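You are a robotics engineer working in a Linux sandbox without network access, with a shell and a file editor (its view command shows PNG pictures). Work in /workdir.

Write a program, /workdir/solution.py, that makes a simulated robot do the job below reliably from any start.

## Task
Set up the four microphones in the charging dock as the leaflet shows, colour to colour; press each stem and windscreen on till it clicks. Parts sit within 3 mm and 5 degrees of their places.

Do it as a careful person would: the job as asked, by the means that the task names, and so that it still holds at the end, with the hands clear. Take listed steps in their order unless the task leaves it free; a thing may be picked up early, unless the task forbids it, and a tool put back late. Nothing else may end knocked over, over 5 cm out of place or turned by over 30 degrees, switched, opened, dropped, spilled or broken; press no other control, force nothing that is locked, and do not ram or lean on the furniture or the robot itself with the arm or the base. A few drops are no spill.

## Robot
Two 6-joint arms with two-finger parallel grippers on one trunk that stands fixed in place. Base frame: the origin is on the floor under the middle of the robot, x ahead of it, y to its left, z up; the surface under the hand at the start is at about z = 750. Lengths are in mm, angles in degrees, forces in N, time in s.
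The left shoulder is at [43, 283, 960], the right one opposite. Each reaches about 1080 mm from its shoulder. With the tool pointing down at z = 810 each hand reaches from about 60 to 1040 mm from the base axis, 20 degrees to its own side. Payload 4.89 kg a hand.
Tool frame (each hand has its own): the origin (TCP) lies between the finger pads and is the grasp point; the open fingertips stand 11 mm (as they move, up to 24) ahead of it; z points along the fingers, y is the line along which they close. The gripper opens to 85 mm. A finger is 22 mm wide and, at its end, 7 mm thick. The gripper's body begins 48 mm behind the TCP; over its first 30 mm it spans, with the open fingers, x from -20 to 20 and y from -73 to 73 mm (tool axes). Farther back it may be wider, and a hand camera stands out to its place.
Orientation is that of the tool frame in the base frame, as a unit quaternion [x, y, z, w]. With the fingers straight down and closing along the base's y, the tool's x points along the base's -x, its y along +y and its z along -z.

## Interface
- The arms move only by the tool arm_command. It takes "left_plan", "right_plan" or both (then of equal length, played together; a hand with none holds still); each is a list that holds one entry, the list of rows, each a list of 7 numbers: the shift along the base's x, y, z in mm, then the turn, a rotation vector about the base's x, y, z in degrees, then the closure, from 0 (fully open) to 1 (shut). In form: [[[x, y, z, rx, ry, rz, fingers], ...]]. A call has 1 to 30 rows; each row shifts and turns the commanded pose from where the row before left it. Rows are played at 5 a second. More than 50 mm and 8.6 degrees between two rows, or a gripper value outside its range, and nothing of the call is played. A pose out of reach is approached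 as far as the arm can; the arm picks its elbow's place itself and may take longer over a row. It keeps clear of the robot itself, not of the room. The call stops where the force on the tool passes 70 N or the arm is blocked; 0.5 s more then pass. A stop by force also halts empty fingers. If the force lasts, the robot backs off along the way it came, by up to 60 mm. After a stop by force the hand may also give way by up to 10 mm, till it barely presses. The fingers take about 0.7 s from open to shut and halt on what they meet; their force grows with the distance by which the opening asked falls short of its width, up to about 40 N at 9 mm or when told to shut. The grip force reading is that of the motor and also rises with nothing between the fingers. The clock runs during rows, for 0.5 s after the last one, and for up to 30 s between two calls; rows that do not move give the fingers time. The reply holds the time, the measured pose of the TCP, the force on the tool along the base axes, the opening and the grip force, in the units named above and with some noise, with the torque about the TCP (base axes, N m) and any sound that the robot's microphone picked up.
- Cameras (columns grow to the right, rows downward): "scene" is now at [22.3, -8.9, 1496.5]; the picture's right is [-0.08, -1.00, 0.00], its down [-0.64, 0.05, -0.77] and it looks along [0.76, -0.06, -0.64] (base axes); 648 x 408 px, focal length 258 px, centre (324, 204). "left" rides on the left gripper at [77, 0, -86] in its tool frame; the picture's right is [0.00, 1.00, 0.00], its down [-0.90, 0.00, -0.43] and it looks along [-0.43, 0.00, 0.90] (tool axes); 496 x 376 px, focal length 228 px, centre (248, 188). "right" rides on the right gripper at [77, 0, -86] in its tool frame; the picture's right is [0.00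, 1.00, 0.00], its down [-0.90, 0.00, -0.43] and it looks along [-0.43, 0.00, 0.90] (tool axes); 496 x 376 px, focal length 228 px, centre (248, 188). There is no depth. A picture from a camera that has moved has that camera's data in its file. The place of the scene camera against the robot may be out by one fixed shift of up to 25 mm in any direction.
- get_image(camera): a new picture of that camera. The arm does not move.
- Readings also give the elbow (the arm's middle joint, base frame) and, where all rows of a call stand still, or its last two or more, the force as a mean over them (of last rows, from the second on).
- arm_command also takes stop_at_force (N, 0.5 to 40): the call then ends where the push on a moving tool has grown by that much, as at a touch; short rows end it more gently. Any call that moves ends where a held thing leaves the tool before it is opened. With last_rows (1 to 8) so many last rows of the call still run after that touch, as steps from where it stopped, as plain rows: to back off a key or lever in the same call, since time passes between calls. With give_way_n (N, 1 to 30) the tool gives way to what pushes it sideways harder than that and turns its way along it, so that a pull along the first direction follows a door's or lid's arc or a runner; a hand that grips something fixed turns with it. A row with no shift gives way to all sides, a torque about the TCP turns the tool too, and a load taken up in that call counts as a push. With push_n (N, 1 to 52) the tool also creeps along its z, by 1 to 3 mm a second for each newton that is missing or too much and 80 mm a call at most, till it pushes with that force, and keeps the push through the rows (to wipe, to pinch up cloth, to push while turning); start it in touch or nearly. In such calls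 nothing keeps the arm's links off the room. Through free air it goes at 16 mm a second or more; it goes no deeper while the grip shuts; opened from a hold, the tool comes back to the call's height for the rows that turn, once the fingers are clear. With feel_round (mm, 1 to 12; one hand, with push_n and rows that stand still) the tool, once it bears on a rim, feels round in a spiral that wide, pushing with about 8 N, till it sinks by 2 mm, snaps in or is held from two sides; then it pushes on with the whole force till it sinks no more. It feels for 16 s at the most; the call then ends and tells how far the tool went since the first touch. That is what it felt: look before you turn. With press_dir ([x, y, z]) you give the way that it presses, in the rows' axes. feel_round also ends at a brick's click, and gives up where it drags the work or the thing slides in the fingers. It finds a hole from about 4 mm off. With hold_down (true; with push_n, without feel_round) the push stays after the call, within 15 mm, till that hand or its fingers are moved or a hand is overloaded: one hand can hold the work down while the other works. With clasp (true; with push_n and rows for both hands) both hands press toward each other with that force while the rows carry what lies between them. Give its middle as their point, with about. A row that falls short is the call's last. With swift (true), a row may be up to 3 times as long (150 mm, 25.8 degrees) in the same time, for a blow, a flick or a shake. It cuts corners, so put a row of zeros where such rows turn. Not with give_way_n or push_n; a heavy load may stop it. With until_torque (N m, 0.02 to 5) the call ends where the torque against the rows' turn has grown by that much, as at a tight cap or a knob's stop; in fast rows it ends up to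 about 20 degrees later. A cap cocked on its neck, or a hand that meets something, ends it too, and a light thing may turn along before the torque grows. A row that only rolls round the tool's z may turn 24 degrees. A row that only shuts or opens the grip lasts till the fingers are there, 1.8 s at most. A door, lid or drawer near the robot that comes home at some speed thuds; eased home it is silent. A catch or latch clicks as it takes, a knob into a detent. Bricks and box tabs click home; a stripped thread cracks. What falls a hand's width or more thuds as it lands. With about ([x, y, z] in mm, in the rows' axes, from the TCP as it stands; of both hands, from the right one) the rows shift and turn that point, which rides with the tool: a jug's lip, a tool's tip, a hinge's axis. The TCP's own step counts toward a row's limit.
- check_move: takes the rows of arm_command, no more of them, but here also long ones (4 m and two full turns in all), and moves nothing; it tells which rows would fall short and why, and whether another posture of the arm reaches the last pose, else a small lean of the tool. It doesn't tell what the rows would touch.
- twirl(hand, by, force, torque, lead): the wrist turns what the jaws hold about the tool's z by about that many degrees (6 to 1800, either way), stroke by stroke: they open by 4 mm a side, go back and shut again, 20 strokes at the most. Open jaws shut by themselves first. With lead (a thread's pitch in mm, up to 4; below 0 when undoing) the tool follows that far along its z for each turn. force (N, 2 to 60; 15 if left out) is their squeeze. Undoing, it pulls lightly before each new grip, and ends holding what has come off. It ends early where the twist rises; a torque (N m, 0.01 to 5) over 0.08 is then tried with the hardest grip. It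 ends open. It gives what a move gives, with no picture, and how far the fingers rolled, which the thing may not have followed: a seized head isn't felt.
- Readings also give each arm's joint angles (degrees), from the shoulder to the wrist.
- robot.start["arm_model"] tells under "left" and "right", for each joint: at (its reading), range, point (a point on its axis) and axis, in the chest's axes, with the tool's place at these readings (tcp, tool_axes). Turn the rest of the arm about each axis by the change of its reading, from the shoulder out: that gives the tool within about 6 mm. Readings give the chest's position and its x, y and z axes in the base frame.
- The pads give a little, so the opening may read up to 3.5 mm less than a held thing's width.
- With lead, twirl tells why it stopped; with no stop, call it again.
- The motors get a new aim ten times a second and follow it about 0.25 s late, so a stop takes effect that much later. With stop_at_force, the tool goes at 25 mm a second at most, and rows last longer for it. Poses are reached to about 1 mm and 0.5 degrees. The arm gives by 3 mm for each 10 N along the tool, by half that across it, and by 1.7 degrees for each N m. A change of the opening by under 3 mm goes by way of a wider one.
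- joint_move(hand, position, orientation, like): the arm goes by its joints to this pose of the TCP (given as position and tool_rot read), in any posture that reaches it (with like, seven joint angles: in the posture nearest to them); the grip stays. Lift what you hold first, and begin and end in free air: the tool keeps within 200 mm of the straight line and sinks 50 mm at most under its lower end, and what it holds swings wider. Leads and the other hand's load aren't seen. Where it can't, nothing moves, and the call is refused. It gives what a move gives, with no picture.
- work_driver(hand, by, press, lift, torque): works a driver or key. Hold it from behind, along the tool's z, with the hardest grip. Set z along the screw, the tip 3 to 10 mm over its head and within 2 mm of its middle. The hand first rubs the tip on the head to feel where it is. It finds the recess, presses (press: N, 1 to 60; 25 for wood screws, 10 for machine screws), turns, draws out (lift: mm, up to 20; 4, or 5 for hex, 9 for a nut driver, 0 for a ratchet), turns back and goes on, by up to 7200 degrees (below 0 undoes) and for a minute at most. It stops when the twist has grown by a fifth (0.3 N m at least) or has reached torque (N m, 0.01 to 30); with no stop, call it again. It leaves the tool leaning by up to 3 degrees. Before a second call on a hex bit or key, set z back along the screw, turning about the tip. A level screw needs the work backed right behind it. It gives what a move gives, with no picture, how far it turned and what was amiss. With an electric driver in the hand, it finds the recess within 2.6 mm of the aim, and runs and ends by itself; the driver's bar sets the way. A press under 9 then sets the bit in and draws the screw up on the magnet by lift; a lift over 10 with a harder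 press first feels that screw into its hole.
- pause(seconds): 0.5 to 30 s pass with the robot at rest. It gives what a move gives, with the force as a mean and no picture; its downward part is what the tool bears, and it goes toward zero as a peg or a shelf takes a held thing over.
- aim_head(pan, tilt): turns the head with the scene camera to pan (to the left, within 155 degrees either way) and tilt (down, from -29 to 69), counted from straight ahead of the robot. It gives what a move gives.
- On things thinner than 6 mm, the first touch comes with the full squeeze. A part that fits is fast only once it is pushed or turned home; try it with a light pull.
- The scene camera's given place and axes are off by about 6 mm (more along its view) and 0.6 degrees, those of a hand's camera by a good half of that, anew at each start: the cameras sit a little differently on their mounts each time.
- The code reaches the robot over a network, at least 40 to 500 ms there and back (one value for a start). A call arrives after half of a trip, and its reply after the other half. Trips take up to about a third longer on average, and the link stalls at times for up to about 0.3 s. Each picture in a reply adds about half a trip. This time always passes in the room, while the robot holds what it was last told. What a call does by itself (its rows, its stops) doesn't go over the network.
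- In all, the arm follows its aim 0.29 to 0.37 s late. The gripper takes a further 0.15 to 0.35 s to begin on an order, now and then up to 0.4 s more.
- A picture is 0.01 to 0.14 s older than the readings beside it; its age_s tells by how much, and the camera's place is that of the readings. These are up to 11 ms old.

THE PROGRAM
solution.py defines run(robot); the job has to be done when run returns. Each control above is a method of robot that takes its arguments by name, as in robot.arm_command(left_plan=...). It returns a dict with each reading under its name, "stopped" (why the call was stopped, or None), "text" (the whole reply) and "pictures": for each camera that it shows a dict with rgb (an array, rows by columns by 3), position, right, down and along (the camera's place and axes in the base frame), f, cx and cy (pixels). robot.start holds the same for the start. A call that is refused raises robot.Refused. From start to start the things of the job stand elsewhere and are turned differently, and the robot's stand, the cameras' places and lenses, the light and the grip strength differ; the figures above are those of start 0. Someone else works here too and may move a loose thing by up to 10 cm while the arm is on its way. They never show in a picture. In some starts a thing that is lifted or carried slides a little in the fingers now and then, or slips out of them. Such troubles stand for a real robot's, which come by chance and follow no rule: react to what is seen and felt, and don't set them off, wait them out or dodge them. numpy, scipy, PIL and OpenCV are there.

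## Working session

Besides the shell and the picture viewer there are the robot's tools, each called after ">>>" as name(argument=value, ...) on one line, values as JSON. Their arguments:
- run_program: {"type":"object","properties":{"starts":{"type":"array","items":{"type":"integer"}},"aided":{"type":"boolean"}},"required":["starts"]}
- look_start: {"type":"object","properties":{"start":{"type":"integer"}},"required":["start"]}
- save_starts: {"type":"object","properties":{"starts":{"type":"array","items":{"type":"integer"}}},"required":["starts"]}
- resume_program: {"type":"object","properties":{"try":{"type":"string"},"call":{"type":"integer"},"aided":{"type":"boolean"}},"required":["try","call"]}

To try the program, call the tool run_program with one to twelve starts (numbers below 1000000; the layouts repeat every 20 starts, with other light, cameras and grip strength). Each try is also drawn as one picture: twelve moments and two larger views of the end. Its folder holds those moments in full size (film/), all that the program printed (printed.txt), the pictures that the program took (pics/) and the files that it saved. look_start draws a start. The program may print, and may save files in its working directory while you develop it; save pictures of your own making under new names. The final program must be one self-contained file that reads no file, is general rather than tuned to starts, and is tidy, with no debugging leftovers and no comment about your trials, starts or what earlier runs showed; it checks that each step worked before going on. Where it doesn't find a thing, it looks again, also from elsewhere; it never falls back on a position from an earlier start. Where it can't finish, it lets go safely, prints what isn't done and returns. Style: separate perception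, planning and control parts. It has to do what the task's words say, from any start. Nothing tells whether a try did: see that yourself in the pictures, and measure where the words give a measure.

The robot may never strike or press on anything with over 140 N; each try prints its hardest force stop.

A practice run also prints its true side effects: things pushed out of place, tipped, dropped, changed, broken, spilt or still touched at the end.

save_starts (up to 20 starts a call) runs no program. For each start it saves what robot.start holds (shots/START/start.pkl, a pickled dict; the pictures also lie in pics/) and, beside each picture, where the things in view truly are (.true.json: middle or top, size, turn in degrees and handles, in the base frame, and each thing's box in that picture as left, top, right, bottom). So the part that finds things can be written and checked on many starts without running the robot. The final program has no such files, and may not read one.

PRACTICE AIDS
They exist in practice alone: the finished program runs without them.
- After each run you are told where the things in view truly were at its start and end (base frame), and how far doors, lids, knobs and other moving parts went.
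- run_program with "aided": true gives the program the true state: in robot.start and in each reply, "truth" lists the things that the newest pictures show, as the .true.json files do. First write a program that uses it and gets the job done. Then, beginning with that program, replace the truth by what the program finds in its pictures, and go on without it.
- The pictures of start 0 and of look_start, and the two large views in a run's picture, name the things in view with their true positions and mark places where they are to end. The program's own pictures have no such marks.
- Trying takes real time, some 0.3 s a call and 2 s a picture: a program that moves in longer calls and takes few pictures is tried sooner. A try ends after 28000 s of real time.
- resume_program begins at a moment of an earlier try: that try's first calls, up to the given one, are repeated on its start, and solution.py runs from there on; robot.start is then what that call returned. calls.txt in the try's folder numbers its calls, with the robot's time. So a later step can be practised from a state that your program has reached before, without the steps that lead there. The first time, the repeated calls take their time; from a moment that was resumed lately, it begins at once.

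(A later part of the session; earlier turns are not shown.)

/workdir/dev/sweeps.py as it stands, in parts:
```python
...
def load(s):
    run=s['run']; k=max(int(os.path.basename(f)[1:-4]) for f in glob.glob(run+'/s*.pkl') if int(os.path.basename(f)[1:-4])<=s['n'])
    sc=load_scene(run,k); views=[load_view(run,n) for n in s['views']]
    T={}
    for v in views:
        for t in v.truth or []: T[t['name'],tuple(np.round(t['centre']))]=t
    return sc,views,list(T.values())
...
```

```bash
cd /workdir && cut -c1-170 runs/029_start2082/calls.txt | sed -n 95,260p
```

```text
95 235.6 s arm_command
96 241.6 s arm_command
97 241.7 s get_image
98 244.4 s arm_command
99 245.4 s arm_command
100 246.5 s arm_command
101 248.5 s arm_command
102 250.2 s arm_command
103 252.0 s arm_command
104 252.1 s get_image
105 256.3 s arm_command
106 261.0 s arm_command
107 261.0 s get_image
108 263.0 s arm_command
109 264.1 s arm_command
110 266.1 s arm_command
111 268.0 s arm_command
112 270.0 s arm_command
113 276.5 s arm_command
114 276.5 s get_image
115 279.2 s arm_command
116 280.2 s arm_command
117 281.3 s arm_command
118 282.3 s arm_command
119 284.3 s arm_command
120 286.1 s arm_command
121 288.0 s arm_command
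122 288.0 s get_image
123 291.3 s arm_command
124 295.6 s arm_command
125 295.6 s get_image
126 297.6 s arm_command
127 298.6 s arm_command
128 299.7 s arm_command
129 300.7 s arm_command
130 302.8 s arm_command
131 304.6 s arm_command
132 306.7 s arm_command
133 313.4 s arm_command
134 313.5 s get_image
135 316.5 s arm_command
136 317.6 s arm_command
137 318.6 s arm_command
138 320.4 s arm_command
139 322.1 s arm_command
140 323.9 s arm_command
141 324.0 s get_image
142 328.1 s arm_command
143 332.7 s arm_command
144 332.8 s get_image
145 334.7 s arm_command
146 336.8 s arm_command
147 339.0 s arm_command
148 341.1 s arm_command
149 349.4 s arm_command
150 349.4 s get_image
151 352.2 s arm_command
152 353.2 s arm_command
153 354.2 s arm_command
154 356.2 s arm_command
155 357.9 s arm_command
156 359.7 s arm_command
157 359.8 s get_image
158 362.7 s arm_command
159 369.3 s arm_command
160 369.4 s get_image
161 371.4 s arm_command
162 372.4 s arm_command
163 374.5 s arm_command
164 376.1 s arm_command
165 378.2 s arm_command
166 385.1 s arm_command
167 385.2 s get_image
168 387.6 s arm_command
169 390.9 s arm_command
170 392.5 s arm_command
171 394.4 s arm_command
172 394.4 s get_image
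173 397.5 s arm_command
174 406.1 s arm_command
175 406.2 s get_image
176 408.1 s arm_command
177 409.2 s arm_command
178 411.2 s arm_command
179 412.9 s arm_command
180 414.9 s arm_command
181 421.3 s arm_command
182 421.4 s get_image
183 424.5 s arm_command
184 424.5 s get_image
185 427.7 s arm_command
186 427.8 s get_image
187 430.6 s arm_command
188 431.6 s arm_command
189 434.7 s arm_command
190 436.5 s arm_command
191 438.4 s arm_command
192 438.4 s get_image
193 444.7 s arm_command
194 446.6 s arm_command
195 450.5 s arm_command
196 450.5 s get_image
197 452.5 s arm_command
198 454.6 s arm_command
199 456.2 s arm_command
200 458.4 s arm_command
201 463.9 s arm_command
202 463.9 s get_image
203 466.4 s arm_command
204 467.5 s arm_command
205 470.5 s arm_command
206 472.2 s arm_command
207 474.0 s arm_command
208 474.1 s get_image
209 479.4 s arm_command
210 483.5 s arm_command
211 485.4 s arm_command
212 485.4 s get_image
213 488.4 s arm_command
214 488.5 s get_image
215 491.9 s arm_command
216 491.9 s get_image
217 494.5 s arm_command
218 494.6 s get_image
219 500.5 s arm_command
220 500.5 s get_image
221 503.5 s arm_command
222 503.6 s get_image
223 506.6 s arm_command
224 506.6 s get_image
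225 509.8 s arm_command
226 509.9 s get_image
227 521.2 s arm_command
228 522.6 s arm_command
229 526.7 s arm_command
230 526.7 s get_image
231 528.8 s arm_command
232 529.8 s arm_command
233 531.9 s arm_command
234 533.5 s arm_command
235 535.6 s arm_command
236 544.5 s arm_command
237 547.9 s arm_command
238 547.9 s get_image
239 550.6 s arm_command
240 551.6 s arm_command
241 552.7 s arm_command
242 553.7 s arm_command
243 556.7 s arm_command
244 558.4 s arm_command
245 560.2 s arm_command
246 560.3 s get_image
247 566.4 s arm_command
248 568.4 s arm_command
249 572.9 s arm_command
250 572.9 s get_image
251 574.8 s arm_command
252 575.8 s arm_command
253 576.9 s arm_command
254 577.9 s arm_command
255 580.0 s arm_command
256 581.8 s arm_command
257 583.9 s arm_command
258 588.1 s arm_command
259 588.1 s get_image
260 590.8 s arm_command
```

```bash
cd /workdir && ls runs/029_start2082/pics | grep png | tr '\n' ' '; sed -n 1974,2060p solution.py
```

```text
000_left.png 000_right.png 000_scene.png 003_right.png 006_right.png 009_right.png 012_right.png 014_right.png 017_right.png 021_left.png 023_left.png 026_left.png 028_left.png 031_left.png 033_left.png 036_left.png 038_left.png 041_left.png 045_right.png 048_right.png 050_right.png 053_right.png 057_left.png 060_left.png 062_left.png 064_left.png 068_right.png 070_right.png 073_right.png 075_right.png 078_right.png 080_right.png 082_right.png 085_right.png 087_right.png 090_right.png 092_right.png 094_right.png 098_left.png 100_left.png 102_left.png 105_left.png 110_right.png 120_right.png 127_right.png 131_right.png 139_right.png 148_right.png 151_right.png 161_right.png 169_right.png 172_right.png 179_right.png 187_right.png 190_right.png 198_right.png 204_right.png 207_right.png 215_right.png 217_right.png 219_right.png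 226_right.png 230_left.png 237_left.png 243_left.png 247_right.png 250_right.png 252_right.png 254_right.png 256_right.png 258_right.png 260_right.png 262_right.png 267_left.png 275_left.png 284_left.png 288_right.png 298_right.png 304_right.png 307_right.png 315_right.png 321_right.png 325_left.png 335_left.png 341_left.png 344_left.png 353_left.png 360_left.png 364_right.png 373_right.png 381_right.png 384_right.png 393_right.png 399_right.png 404_left.png 412_left.png 417_left.png 420_left.png 430_left.png 438_left.png 442_right.png 444_right.png 446_right.png 449_right.png         if self.checker(hand).gaps([hand.pose])[0] < 8:
            hand.rise(APPROACH)

    def recover(self, part):
        """Find out how things stand when a part may not be where it is thought to be."""
        for hand in self.hands.values():
            self.free(hand)
        self.scene.parts = [other for other in self.scene.parts if other is not part]
        sites = sorted(self.sites(), key=lambda site: np.linalg.norm(site - part.middle))
        self.unswept = [*sites[:3], *disc(*part.middle, 80, 3), *sites[3:], *sites[:4] * 2]
        self.sweep(part.middle)
        self.sweep(self.scene.dock.pose[:3, 3])

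    # ------------------------------------------------------------ the whole job

    def patient(self):
        return len(self.swept) < MOST_SWEEPS

    def attempt(self, kind, colour):
        """Take one step toward filling a seat; it is trouble only if there is none to take."""
        scene = self.scene
        while self.unswept and scene.due(kind, colour) and not scene.loose(kind, colour) and self.patient():
            self.sweep(self.unswept.pop(0))
        if not scene.due(kind, colour):
            return
        parts = scene.loose(kind, colour)
        if not parts:
            raise Trouble("it was not found")
        step = plan_step(scene, self.arms, parts, scene.seat(kind, colour))
        if step is None:
            self.recover(parts[0])
            raise Trouble("there is no room to grip it")
        part, place, transfer = step
        try:
            if place is None:
                self.install(part, colour, transfer)
            else:
                self.relay(part, place, transfer)
        except Trouble as trouble:
            print(f"{part}: {trouble}")
            self.recover(part)

    def assemble(self):
        """The leaflet's steps in their order; in each, the bays farthest from the stems come first."""
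        self.unswept = self.sites()
        for kind in KINDS:
            for colour in self.scene.colours[::-1] * ROUNDS:
                try:
                    for _ in range(ATTEMPTS):
                        self.attempt(kind, colour)
                except Trouble as trouble:
                    print(f"{colour} {kind}: {trouble}")

    def finish(self):
        for hand in self.hands.values():
            try:
                self.free(hand)
                self.park(hand)
            except Trouble as trouble:
                print(trouble)
        undone = self.scene.undone()
        print("Not done: " + ", ".join(undone) if undone else "All four microphones are set up.")


def run(robot):
    job = Job(robot)
    try:
        job.survey()
        for _ in range(PASSES):
            job.assemble()
            job.sweep(job.scene.dock.pose[:3, 3])
            if not job.scene.undone() or not job.patient():
                break
    except Exception as error:      # whatever went wrong, the hands are still to let go and get clear
        print(f"Stopped: {error!r}")
    job.finish()
```

>>> run_program(starts=[2143,2166,2188,2209])

```text
start 2143: the program ran to its end; ended at 696 s after 340 calls; force stops 0; side effects: none; picture: runs/030_start2143/film.png
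truly, at the start (base frame, mm): microphone base middle [846.0, -308.0, 787.0], turned -1.0 degrees; battery pack middle [703.0, 195.0, 790.0], turned -89.0 degrees; microphone base middle [690.0, -305.0, 787.0], turned -1.0 degrees; battery pack middle [781.0, 195.0, 790.0], turned -89.0 degrees; microphone base middle [924.0, -310.0, 787.0], turned -1.0 degrees; battery pack middle [859.0, 196.0, 790.0], turned -89.0 degrees; microphone base middle [768.0, -307.0, 787.0], turned -1.0 degrees; battery pack middle [937.0, 197.0, 790.0], turned -89.0 degrees; gooseneck stem middle [782.0, 108.0, 860.0], turned -89.0 degrees; foam windscreen middle [938.0, 151.0, 790.0], turned -89.0 degrees; gooseneck stem middle [938.0, 110.0, 860.0], turned -89.0 degrees; foam windscreen middle [860.0, 150.0, 790.0], turned -89.0 degrees; gooseneck stem middle [704.0, 108.0, 860.0], turned -89.0 degrees; foam windscreen middle [782.0, 149.0, 790.0], turned -89.0 degrees; gooseneck stem middle [860.0, 109.0, 860.0], turned -89.0 degrees; foam windscreen middle [704.0, 149.0, 790.0], turned -89.0 degrees
truly, at the end (base frame, mm): microphone base middle [805.0, 23.0, 779.0], turned -90.0 degrees; battery pack middle [836.0, -196.0, 790.0], turned -90.0 degrees; microphone base middle [805.0, -49.0, 779.0], turned -90.0 degrees; battery pack middle [836.0, -122.0, 790.0], turned -90.0 degrees; microphone base middle [806.0, -122.0, 779.0], turned -90.0 degrees; battery pack middle [836.0, -49.0, 790.0], turned -90.0 degrees; microphone base middle [805.0, -196.0, 779.0], turned -90.0 degrees; battery pack middle [835.0, 24.0, 790.0], turned -90.0 degrees; gooseneck stem middle [802.0, 23.0, 871.0], turned -89.0 degrees; foam windscreen middle [802.0, 23.0, 953.0], turned -14.0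 degrees; gooseneck stem middle [802.0, -49.0, 871.0], turned -74.0 degrees; foam windscreen middle [802.0, -49.0, 953.0], turned -32.0 degrees; gooseneck stem middle [803.0, -122.0, 871.0], turned -92.0 degrees; foam windscreen middle [803.0, -122.0, 953.0], turned -155.0 degrees; gooseneck stem middle [802.0, -196.0, 871.0], turned -121.0 degrees; foam windscreen middle [802.0, -196.0, 953.0], turned -165.0 degrees
All four microphones are set up.

start 2166: the program ran to its end; ended at 822 s after 355 calls; force stops 0; side effects: none; picture: runs/030_start2166/film.png
truly, at the start (base frame, mm): microphone base middle [821.0, -329.0, 787.0], turned -2.0 degrees; battery pack middle [698.0, 186.0, 790.0], turned -83.0 degrees; microphone base middle [665.0, -324.0, 787.0], turned -2.0 degrees; battery pack middle [775.0, 195.0, 790.0], turned -83.0 degrees; microphone base middle [899.0, -331.0, 787.0], turned -2.0 degrees; battery pack middle [853.0, 204.0, 790.0], turned -83.0 degrees; microphone base middle [743.0, -326.0, 787.0], turned -2.0 degrees; battery pack middle [930.0, 213.0, 790.0], turned -83.0 degrees; gooseneck stem middle [785.0, 108.0, 860.0], turned -83.0 degrees; foam windscreen middle [936.0, 167.0, 790.0], turned -83.0 degrees; gooseneck stem middle [940.0, 126.0, 860.0], turned -83.0 degrees; foam windscreen middle [858.0, 158.0, 790.0], turned -83.0 degrees; gooseneck stem middle [708.0, 99.0, 860.0], turned -83.0 degrees; foam windscreen middle [781.0, 149.0, 790.0], turned -83.0 degrees; gooseneck stem middle [863.0, 117.0, 860.0], turned -83.0 degrees; foam windscreen middle [703.0, 140.0, 790.0], turned -83.0 degrees
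truly, at the end (base frame, mm): microphone base middle [806.0, 24.0, 779.0], turned -91.0 degrees; battery pack middle [835.0, -195.0, 790.0], turned -89.0 degrees; microphone base middle [805.0, -49.0, 779.0], turned -90.0 degrees; battery pack middle [835.0, -122.0, 790.0], turned -90.0 degrees; microphone base middle [805.0, -122.0, 779.0], turned -90.0 degrees; battery pack middle [835.0, -49.0, 790.0], turned -90.0 degrees; microphone base middle [805.0, -195.0, 779.0], turned -90.0 degrees; battery pack middle [836.0, 23.0, 790.0], turned -91.0 degrees; gooseneck stem middle [803.0, 24.0, 871.0], turned -89.0 degrees; foam windscreen middle [803.0, 24.0, 953.0], turned -9.0 degrees; gooseneck stem middle [802.0, -49.0, 871.0], turned -75.0 degrees; foam windscreen middle [802.0, -49.0, 953.0], turned -6.0 degrees; gooseneck stem middle [802.0, -122.0, 871.0], turned -84.0 degrees; foam windscreen middle [802.0, -122.0, 953.0], turned -158.0 degrees; gooseneck stem middle [802.0, -195.0, 871.0], turned -111.0 degrees; foam windscreen middle [802.0, -195.0, 953.0], turned -17.0 degrees
All four microphones are set up.

start 2188: the program ran to its end; ended at 762 s after 352 calls; force stops 0; side effects: none; picture: runs/030_start2188/film.png
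truly, at the start (base frame, mm): microphone base middle [841.0, -309.0, 787.0], turned 0.0 degrees; battery pack middle [676.0, 194.0, 790.0], turned -93.0 degrees; microphone base middle [685.0, -308.0, 787.0], turned 0.0 degrees; battery pack middle [754.0, 190.0, 790.0], turned -93.0 degrees; microphone base middle [919.0, -309.0, 787.0], turned 0.0 degrees; battery pack middle [832.0, 186.0, 790.0], turned -93.0 degrees; microphone base middle [763.0, -308.0, 787.0], turned 0.0 degrees; battery pack middle [910.0, 182.0, 790.0], turned -93.0 degrees; gooseneck stem middle [750.0, 103.0, 860.0], turned -93.0 degrees; foam windscreen middle [908.0, 136.0, 790.0], turned -93.0 degrees; gooseneck stem middle [905.0, 95.0, 860.0], turned -93.0 degrees; foam windscreen middle [830.0, 140.0, 790.0], turned -93.0 degrees; gooseneck stem middle [672.0, 108.0, 860.0], turned -93.0 degrees; foam windscreen middle [752.0, 144.0, 790.0], turned -93.0 degrees; gooseneck stem middle [827.0, 99.0, 860.0], turned -93.0 degrees; foam windscreen middle [674.0, 149.0, 790.0], turned -93.0 degrees
truly, at the end (base frame, mm): microphone base middle [806.0, 24.0, 779.0], turned -90.0 degrees; battery pack middle [836.0, -195.0, 790.0], turned -91.0 degrees; microphone base middle [805.0, -49.0, 779.0], turned -90.0 degrees; battery pack middle [837.0, -121.0, 790.0], turned -90.0 degrees; microphone base middle [807.0, -122.0, 779.0], turned -90.0 degrees; battery pack middle [835.0, -49.0, 790.0], turned -91.0 degrees; microphone base middle [806.0, -195.0, 779.0], turned -90.0 degrees; battery pack middle [837.0, 24.0, 790.0], turned 90.0 degrees; gooseneck stem middle [803.0, 24.0, 871.0], turned -101.0 degrees; foam windscreen middle [803.0, 24.0, 953.0], turned -162.0 degrees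; gooseneck stem middle [802.0, -49.0, 871.0], turned -76.0 degrees; foam windscreen middle [802.0, -49.0, 953.0], turned -25.0 degrees; gooseneck stem middle [804.0, -122.0, 871.0], turned -95.0 degrees; foam windscreen middle [804.0, -122.0, 953.0], turned -171.0 degrees; gooseneck stem middle [803.0, -195.0, 871.0], turned -129.0 degrees; foam windscreen middle [803.0, -195.0, 953.0], turned -175.0 degrees
All four microphones are set up.

start 2209: the program ran to its end; ended at 827 s after 342 calls; force stops 0; side effects: none; picture: runs/030_start2209/film.png
truly, at the start (base frame, mm): microphone base middle [860.0, -323.0, 787.0], turned 0.0 degrees; battery pack middle [693.0, 191.0, 790.0], turned -88.0 degrees; microphone base middle [704.0, -324.0, 787.0], turned 0.0 degrees; battery pack middle [771.0, 194.0, 790.0], turned -88.0 degrees; microphone base middle [938.0, -322.0, 787.0], turned 0.0 degrees; battery pack middle [849.0, 197.0, 790.0], turned -88.0 degrees; microphone base middle [782.0, -323.0, 787.0], turned 0.0 degrees; battery pack middle [927.0, 200.0, 790.0], turned -88.0 degrees; gooseneck stem middle [774.0, 107.0, 860.0], turned -88.0 degrees; foam windscreen middle [929.0, 154.0, 790.0], turned -88.0 degrees; gooseneck stem middle [930.0, 113.0, 860.0], turned -88.0 degrees; foam windscreen middle [851.0, 151.0, 790.0], turned -88.0 degrees; gooseneck stem middle [696.0, 104.0, 860.0], turned -88.0 degrees; foam windscreen middle [773.0, 148.0, 790.0], turned -88.0 degrees; gooseneck stem middle [852.0, 110.0, 860.0], turned -88.0 degrees; foam windscreen middle [695.0, 145.0, 790.0], turned -88.0 degrees
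truly, at the end (base frame, mm): microphone base middle [805.0, 25.0, 779.0], turned -90.0 degrees; battery pack middle [835.0, -195.0, 790.0], turned -90.0 degrees; microphone base middle [806.0, -48.0, 779.0], turned -90.0 degrees; battery pack middle [835.0, -122.0, 790.0], turned -90.0 degrees; microphone base middle [806.0, -122.0, 779.0], turned -90.0 degrees; battery pack middle [836.0, -49.0, 790.0], turned -90.0 degrees; microphone base middle [805.0, -195.0, 779.0], turned -90.0 degrees; battery pack middle [836.0, 24.0, 790.0], turned -90.0 degrees; gooseneck stem middle [802.0, 25.0, 871.0], turned -92.0 degrees; foam windscreen middle [802.0, 25.0, 953.0], turned -10.0 degrees; gooseneck stem middle [803.0, -48.0, 871.0], turned -80.0 degrees; foam windscreen middle [803.0, -48.0, 953.0], turned -29.0 degrees; gooseneck stem middle [803.0, -122.0, 871.0], turned -90.0 degrees; foam windscreen middle [803.0, -122.0, 953.0], turned -164.0 degrees; gooseneck stem middle [802.0, -195.0, 871.0], turned -121.0 degrees; foam windscreen middle [802.0, -195.0, 953.0], turned -8.0 degrees
blue base: it slipped out of the fingers
All four microphones are set up.
```

```bash
cd /workdir && cat > dev/mont.py <<'EOF'
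import sys
from PIL import Image, ImageDraw
out, cols, scale = sys.argv[1], int(sys.argv[2]), float(sys.argv[3])
ims = [Image.open(p).convert("RGB") for p in sys.argv[4:]]
w, h = int(ims[0].width*scale), int(ims[0].height*scale)
rows = -(-len(ims)//cols)
M = Image.new("RGB", (cols*w, rows*h))
for i, (im, p) in enumerate(zip(ims, sys.argv[4:])):
    im = im.resize((w, h), Image.LANCZOS)
    ImageDraw.Draw(im).text((4, 4), p.replace("runs/", ""), fill=(255, 255, 0))
    M.paste(im, (i % cols*w, i//cols*h))
M.save(out)
EOF
P=runs/029_start2082/pics; python3 dev/mont.py /tmp/m2082.png 3 1.2 $P/237_left.png $P/243_left.png $P/247_right.png $P/250_right.png $P/252_right.png $P/254_right.png $P/275_left.png $P/284_left.png $P/446_right.png; grep -n "get_image" runs/029_start2082/calls.txt | awk '{print NR, $0}' | sed -n 58,75p; ls $P/*.png | sed 1,3d | awk '{print NR, $0}' | sed -n 58,75p
```

```text
58 186:186 427.8 s get_image
59 192:192 438.4 s get_image
60 196:196 450.5 s get_image
61 202:202 463.9 s get_image
62 208:208 474.1 s get_image
63 212:212 485.4 s get_image
64 214:214 488.5 s get_image
65 216:216 491.9 s get_image
66 218:218 494.6 s get_image
67 220:220 500.5 s get_image
68 222:222 503.6 s get_image
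69 224:224 506.6 s get_image
70 226:226 509.9 s get_image
71 230:230 526.7 s get_image
72 238:238 547.9 s get_image
73 246:246 560.3 s get_image
74 250:250 572.9 s get_image
75 259:259 588.1 s get_image
58 runs/029_start2082/pics/219_right.png
59 runs/029_start2082/pics/226_right.png
60 runs/029_start2082/pics/230_left.png
61 runs/029_start2082/pics/237_left.png
62 runs/029_start2082/pics/243_left.png
63 runs/029_start2082/pics/247_right.png
64 runs/029_start2082/pics/250_right.png
65 runs/029_start2082/pics/252_right.png
66 runs/029_start2082/pics/254_right.png
67 runs/029_start2082/pics/256_right.png
68 runs/029_start2082/pics/258_right.png
69 runs/029_start2082/pics/260_right.png
70 runs/029_start2082/pics/262_right.png
71 runs/029_start2082/pics/267_left.png
72 runs/029_start2082/pics/275_left.png
73 runs/029_start2082/pics/284_left.png
74 runs/029_start2082/pics/288_right.png
75 runs/029_start2082/pics/298_right.png
```

View /tmp/m2082.png

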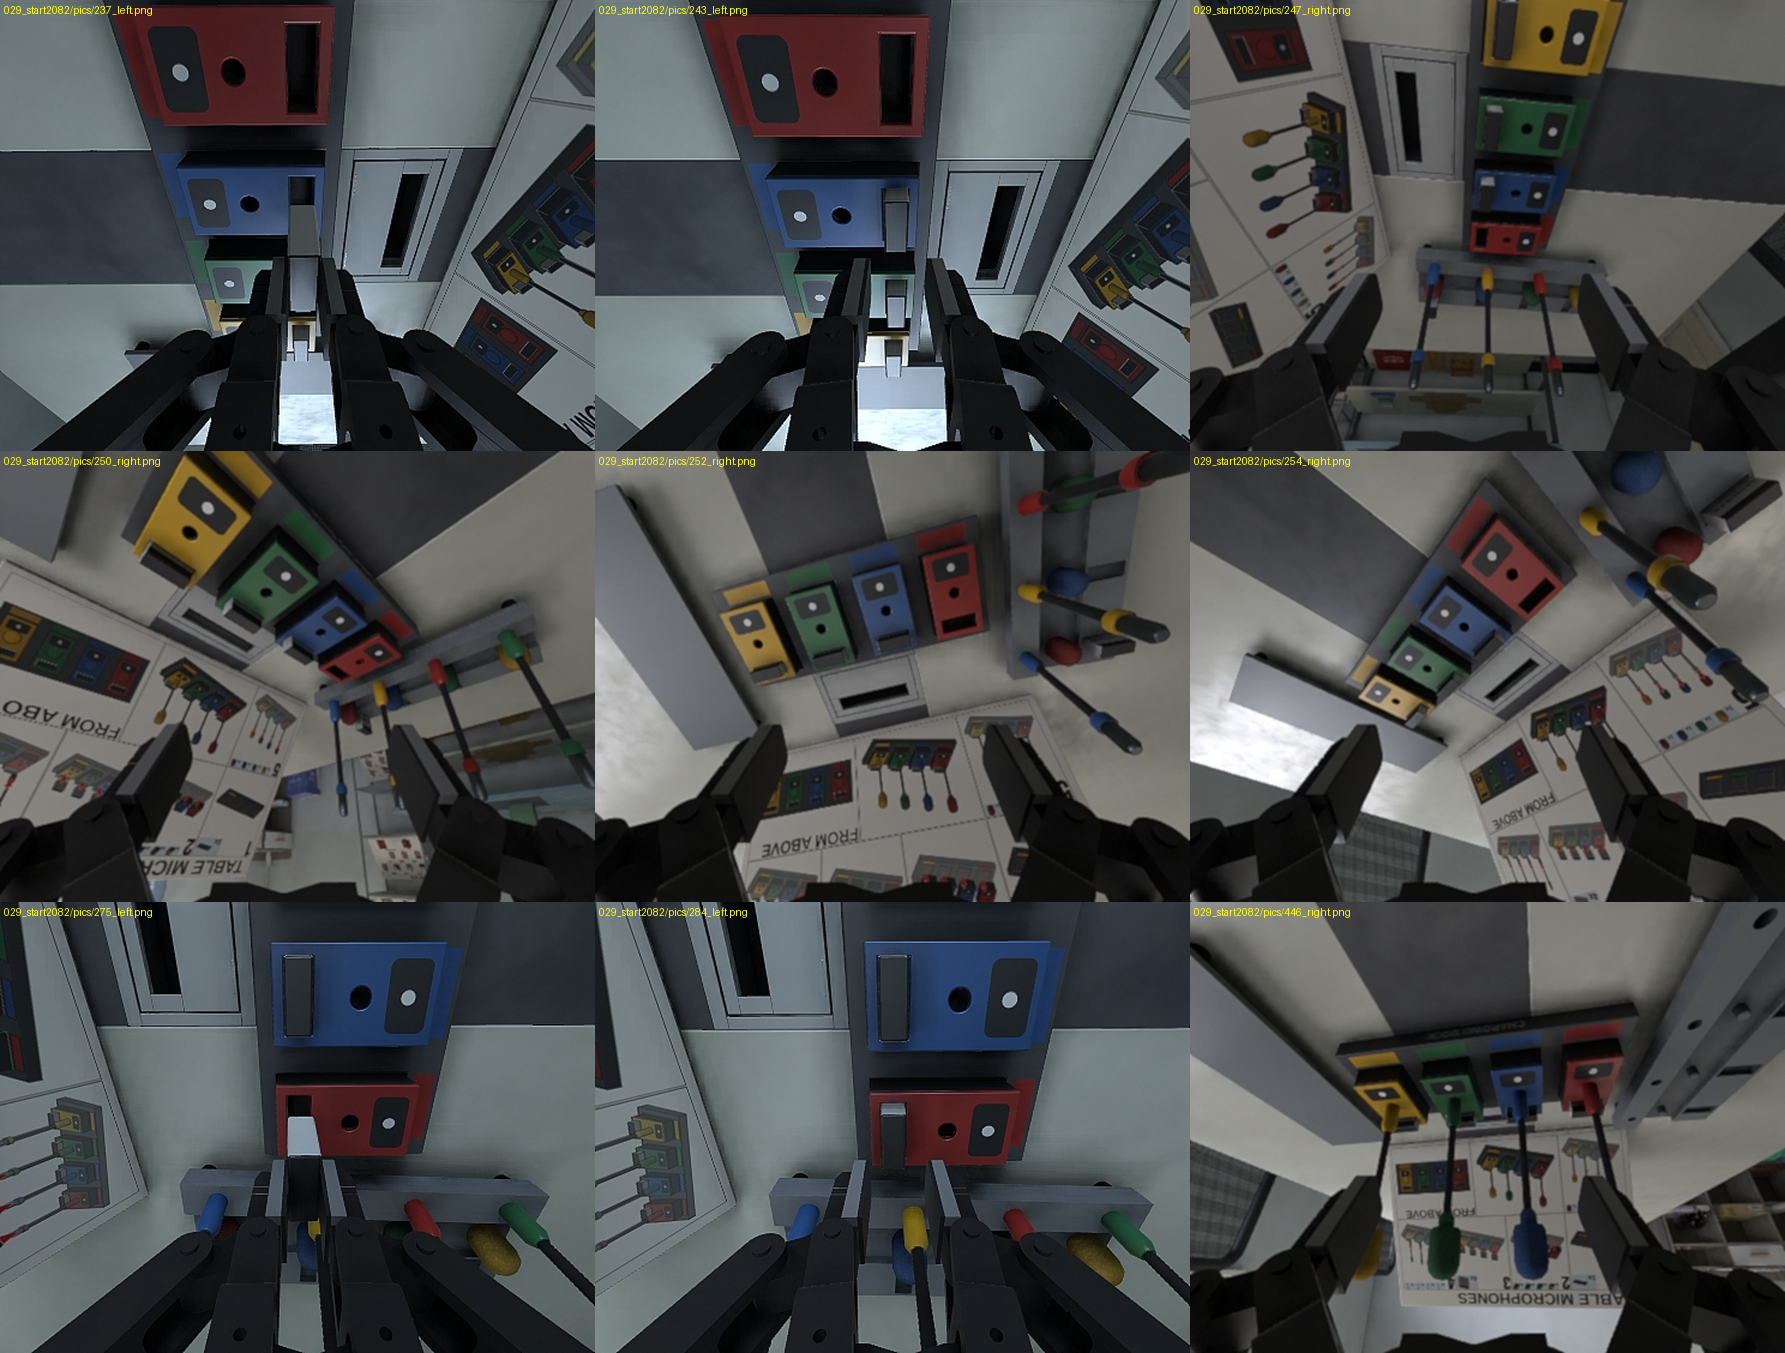

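```bash
cd /workdir && ls shots | head -50 | tr '\n' ' '; ls shots/2 shots/2/pics 2>/dev/null; python3 - <<'EOF'
import json,glob
for f in sorted(glob.glob('/workdir/shots/2/pics/*scene.true.json')):
    d=json.load(open(f))
    print(json.dumps(d)[:2500])
EOF
grep -n -i "battery" solution.py | head -40; P=runs/029_start2082/pics; python3 dev/mont.py /tmp/m2082b.png 3 1.2 $P/021_left.png $P/023_left.png $P/026_left.png $P/028_left.png $P/031_left.png $P/033_left.png $P/036_left.png $P/038_left.png $P/041_left.png
```

```text
0 1 10 1000 1001 1002 1003 1004 1005 1006 1007 1008 1009 1010 1011 1012 1013 1014 1015 1016 1017 1018 1019 1020 1021 1022 1023 1024 1025 1026 1027 1028 1029 1030 1031 1032 1033 1034 1035 1036 1037 1038 1039 1040 1041 1042 1043 1044 1045 1046 shots/2:
pics
start.pkl

shots/2/pics:
000_left.json
000_left.png
000_left.true.json
000_right.json
000_right.png
000_right.true.json
000_scene.json
000_scene.png
000_scene.true.json
{"time_s": 0.0, "things": [{"name": "microphone base", "centre": [819.0, -324.0, 787.0], "size": [50.0, 88.0, 34.0], "yaw": 0.0, "tilt": 0, "foot_top_z": [770.0, 804.0], "box": [386, 191, 414, 207]}, {"name": "battery pack", "centre": [670.0, 195.0, 790.0], "size": [36.0, 14.0, 40.0], "yaw": -93.0, "tilt": 0, "foot_top_z": [770.0, 810.0], "box": [250, 227, 263, 237]}, {"name": "microphone base", "centre": [663.0, -325.0, 787.0], "size": [50.0, 88.0, 34.0], "yaw": 0.0, "tilt": 0, "foot_top_z": [770.0, 804.0], "box": [396, 220, 428, 238]}, {"name": "battery pack", "centre": [748.0, 191.0, 790.0], "size": [36.0, 14.0, 40.0], "yaw": -93.0, "tilt": 0, "foot_top_z": [770.0, 810.0], "box": [254, 211, 267, 221]}, {"name": "microphone base", "centre": [897.0, -324.0, 787.0], "size": [50.0, 88.0, 34.0], "yaw": 0.0, "tilt": 0, "foot_top_z": [770.0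, 804.0], "box": [382, 179, 408, 194]}, {"name": "battery pack", "centre": [860.0, 132.0, 790.0], "size": [36.0, 14.0, 40.0], "yaw": 101.0, "tilt": 0, "foot_top_z": [770.0, 810.0], "box": [274, 191, 284, 201]}, {"name": "microphone base", "centre": [741.0, -324.0, 787.0], "size": [50.0, 88.0, 34.0], "yaw": 0.0, "tilt": 0, "foot_top_z": [770.0, 804.0], "box": [391, 205, 420, 222]}, {"name": "battery pack", "centre": [903.0, 183.0, 790.0], "size": [36.0, 14.0, 40.0], "yaw": -93.0, "tilt": 0, "foot_top_z": [770.0, 810.0], "box": [262, 184, 272, 193]}, {"name": "gooseneck stem", "centre": [743.0, 104.0, 860.0], "size": [16.0, 16.0, 177.0], "yaw": -93.0, "tilt": 0, "foot_top_z": [772.0, 949.0], "box": [279, 180, 288, 219]}, {"name": "foam windscreen", "centre": [901.0, 137.0, 790.0], "size": [28.0, 28.0, 40.0], "yaw": -93.0, "tilt": 0, "foot_top_z": [770.0, 810.0]}, {"name": "gooseneck stem", "centre": [899.0, 96.0, 860.0], "size": [16.0, 16.0, 177.0], "yaw": -93.0, "tilt": 0, "foot_top_z": [772.0, 949.0], "box": [284, 154, 291, 191]}, {"name": "foam windscreen", "centre": [823.0, 141.0, 790.0], "size": [28.0, 28.0, 40.0], "yaw": -93.0, "tilt": 0, "foot_top_z": [770.0, 810.0], "box": [272, 197, 278, 208]}, {"name": "gooseneck stem", "centre": [665.0, 108.0, 860.0], "size": [16.0, 16.0, 177.0], "yaw": -93.0, "tilt": 0, "foot_top_z": [772.0, 949.0], "box": [276, 195, 285, 235]}, {"name": "foam windscreen", "centre": [745.0, 145.0, 790.0], "size": [28.0, 28.0, 40.0], "yaw": -93.0, "tilt": 0, "foot_top_z": [770.0, 810.0], "box": [269, 211, 278, 223]}, {"name": "gooseneck stem", "centre": [821.0, 100.0, 860.0], "size": [16.0, 16.0, 17
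3:The leaflet's order is kept: bases, battery packs, stems, windscreens.
21:KINDS = ("base", "battery", "stem", "windscreen")
40:HEIGHTS = {"base": BASE_HEIGHT, "battery": 40.0, "stem": STEM_LENGTH, "windscreen": 40.0}
178:    """Origin: under the middle; x points from the button to the battery slot."""
189:def battery_pieces(_colour):
215:PIECES = {"base": base_pieces, "battery": battery_pieces,
625:STAGES = {"base": ((6, 5), (6, 4), (4, 3), (3, 2), (1.5, 1)), "battery": ((1.5, 2.5), (1.5, 1.6), (1, 1)),
628:CONVINCING = {"base": (0.7, 300), "battery": (0.72, 200), "stem": (0.72, 250), "windscreen": (0.75, 85)}
629:# The long edges of a battery, each along the y of its frame: across its face, and down its sides.
630:BATTERY_EDGES = ([pose_of((-6.2, 0, z)) for z in (0, 30, 40)]
634:BATTERY_FACES = [face for side in (-1, 1) for face in (
670:    """The two ends of each straight edge of a battery's size that stands off the table and the known things."""
686:def battery_guesses(edges):
687:    """Poses that put one of a battery's edges on one of the given edges."""
692:    attitudes = [pose_of(pitch=pitch) @ inverse(edge) for pitch in range(0, 360, 15) for edge in BATTERY_EDGES]
697:    """For many poses of a battery: how many times lighter its label looks than its band."""
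710:def blemish(views, battery, others):
711:    """How far the faces of a supposed battery are from even shades of grey."""
713:    for view, (points, normal) in itertools.product(views, BATTERY_FACES):
714:        eye, points = view.pose[:3, 3], apply(battery.pose, points)
717:        if len(pixels) >= 4 and unit(eye - points.mean(0)) @ battery.pose[:3, :3] @ normal > 0.3:
723:def battery_credit(views, battery, others):
724:    """What the shades of its faces say for a supposed battery, or against it."""
725:    contrast, flaws = label_contrasts(views, battery.pose[None])[0], blemish(views, battery, others)
850:        return poses[label_contrasts(views, poses) > 1.4] if kind == "battery" else poses
852:    if kind == "battery":
853:        poses = plausible(battery_guesses(raised_edges(views, scene.table, vacant)))
860:    poses = climb(views, thing, poses, {"battery": 12, "base": 3}.get(kind, 5))
867:        if kind == "battery":
868:            result.credit = battery_credit(views, part, scene.solids)
880:SWINGS = {"base": (0, -3, 3, -6, 6), "battery": (0, -3, 3, -6, 6),
882:HELD_SUPPORT = {"base": 0.55, "battery": 0.5, "stem": 0.5, "windscreen": 0.35}
927:        if scene.due(kind, colour) and (kind, None if kind == "battery" else colour) in scene.missing():
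928:            part = Thing(kind, None if kind == "battery" else colour, scene.seat(kind, colour))
1030:    "battery": balls_along(box([0], (-12, 0, 12), (6, 20, 34)), 7.5),
1035:PART_BOXES = {"base": ((0, 0, 17), (44, 25, 17), 0), "battery": ((0, 0, 20), (7, 18, 20), 0),
1178:CARRIERS = {"battery": "base", "stem": "base", "windscreen": "stem"}
1228:        return wanted + [("battery", None)] * (len(COLOURS) - sum(part.kind == "battery" for part in self.parts))
1244:                  "battery": (SLOT_X, 0, BASE_HEIGHT - SLOT_DEPTH),
1380:    "battery": Handling(
```

View /tmp/m2082b.png

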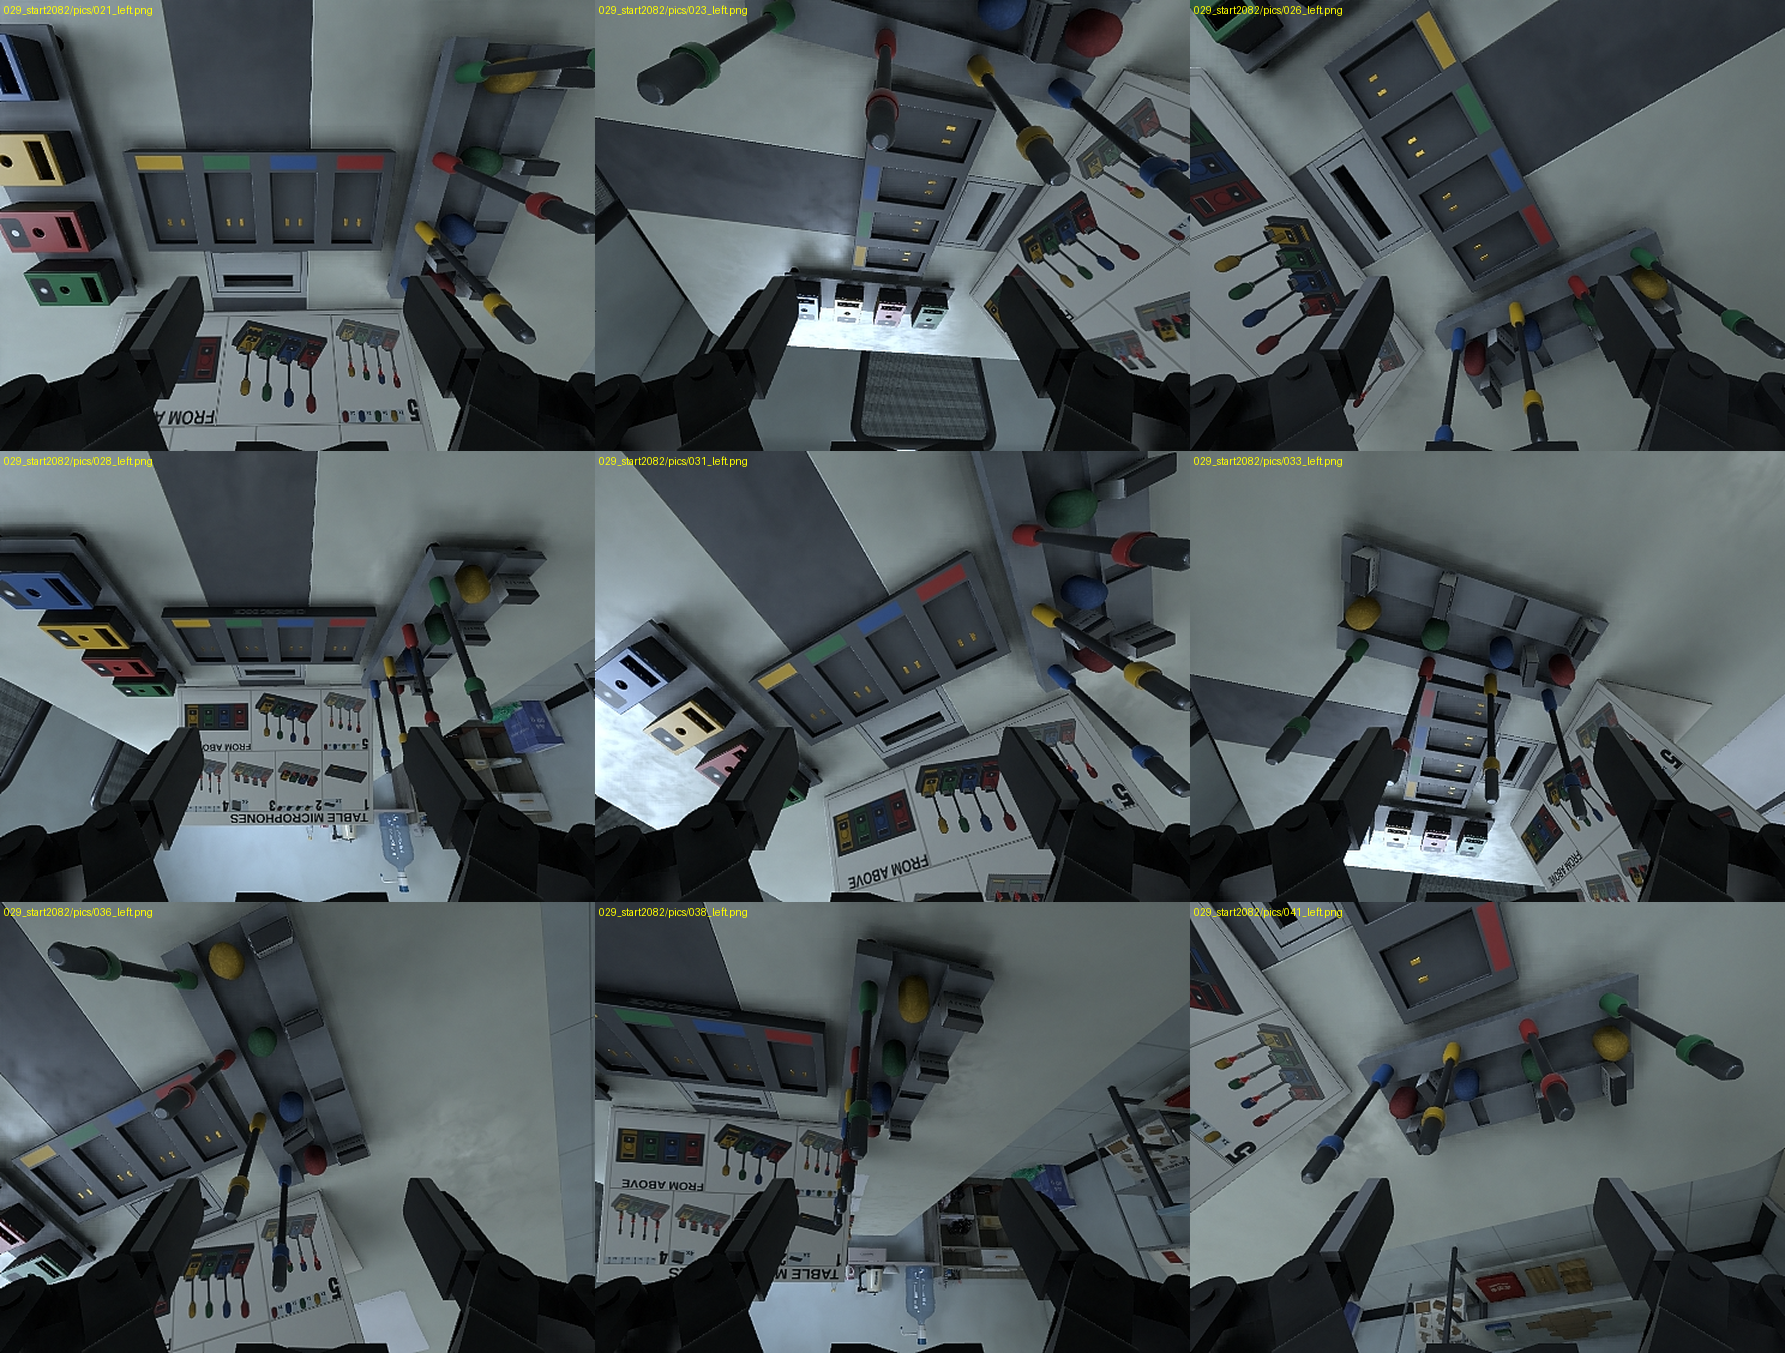

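```bash
cd /workdir && python3 - <<'EOF'
from PIL import Image, ImageOps
import numpy as np
P='runs/029_start2082/pics/'
def crop(n,box,s=6,g=0.6,rot=False):
    im=Image.open(P+n).convert('RGB').crop(box)
    a=(np.asarray(im)/255.)**g
    im=Image.fromarray((a*255).astype('uint8')).resize((im.width*s,im.height*s),Image.BICUBIC)
    return im.rotate(180) if rot else im
ims=[crop('031_left.png',(390,115,496,195),rot=True),crop('023_left.png',(330,0,436,80),rot=True),crop('036_left.png',(215,160,321,240),rot=True),
crop('033_left.png',(110,60,216,140),rot=True),crop('033_left.png',(250,120,356,200),rot=True),crop('038_left.png',(10,170,116,250),rot=True)]
M=Image.new('RGB',(636*3,480*2))
for i,im in enumerate(ims): M.paste(im,(i%3*636,i//3*480))
M.save('/tmp/z.png')
EOF
sed -n 186,200p solution.py; sed -n 1370,1400p solution.py
```

```text
            Piece(box((SLOT_X - 7.7, SLOT_X + 7.7), (-18.7, 18.7), [top - 0.4]), "dark", UP)]


def battery_pieces(_colour):
    """Origin: under the middle; the label looks toward -x."""
    across = (-17.4, 17.4)
    body = np.vstack([box((-6.2, 6.2), across, (0, 40)), box((-6.8, 6.8), across, (2, 38))])
    pieces = [Piece(body, "any"), Piece(box((-6.2, 6.2), across, [40.05]), "any", UP)]
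    for side in (-1, 1):
        pieces.append(Piece(box([6.25 * side], across, (30, 40)), "dark", (side, 0, 0)))
    return pieces


def stem_pieces(colour):
    """Origin: the tip of the plug."""
    steepest: int = 75  # the greatest lean of the fingers against its axis that still holds it well


ANY_SPIN = tuple(range(-180, 180, 15))
BOTH_WAYS, FLATWISE, ENDWISE = ((0, 0), (180, 0)), ((90, 0),), ((0, 90), (0, -90))
HANDLING = {
    "base": Handling(
        holds=(Hold(25, (9, 5), 50, 62, BOTH_WAYS),),
        lifts=(Hold(22, (9, 4, -2), 50, 58, BOTH_WAYS),),
        rests=((0, 0),), spins=(0,), depth=BAY_DEPTH),
    "battery": Handling(
        holds=(Hold(34, (5.5, 2, -2.5), 36, 45), Hold(34, (5.5, 2), 14, 25, FLATWISE, 0.8),
               Hold(27, (0, -2.5), 36, 45, cost=1.0)),
        lifts=(Hold(20, (4, -1, -10), 36, 44), Hold(20, (0, -10), 14, 22, FLATWISE),
               Hold(20, (4, -1, -10), 40, 48, ENDWISE, 0.5)),
        rests=((0, 0), (90, 0), (0, 90), (180, 0)), spins=(0, 180), depth=SLOT_DEPTH),
    "stem": Handling(
        holds=(Hold(165, (10, 6), 11.2, 30), Hold(105, (8, 1, -1), 7.4, 28, cost=1.0),
               Hold(70, (8, 1, -1), 7.4, 28, cost=1.5), Hold(158, (1, -1), 11.2, 30, cost=3.0)),
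        lifts=(Hold(100, (5, 2), 7.4, 22), Hold(70, (5, 2), 7.4, 22), Hold(122, (5, 2), 7.4, 22, cost=0.5),
               Hold(30, (4,), 15.4, 26, cost=1.0), Hold(165, (4,), 11.2, 22, cost=1.0)),
        rests=((90, 0),), spins=ANY_SPIN, depth=PLUG_LENGTH, clicks=True, steepest=60),
    "windscreen": Handling(
        holds=(Hold(19, (11, 7, 4), 28, 40),),
        lifts=(Hold(18, (8, 3), 28, 35), Hold(8, (2,), 28, 35, cost=0.7), Hold(27, (2,), 28, 35, cost=0.7),
               Hold(20, (7, 2), 40, 47, ENDWISE, 1.0)),
        rests=((0, 0), (90, 0), (180, 0)), spins=ANY_SPIN, depth=STEM_LENGTH - COLLAR_TOP, clicks=True)}
APPROACH = 42.0         # over the grip, while the part is looked at
LIFT = 52.0             # how far a part is raised before it is carried
HOVER = 26.0            # over the rim of the seat, while the last picture is taken
```

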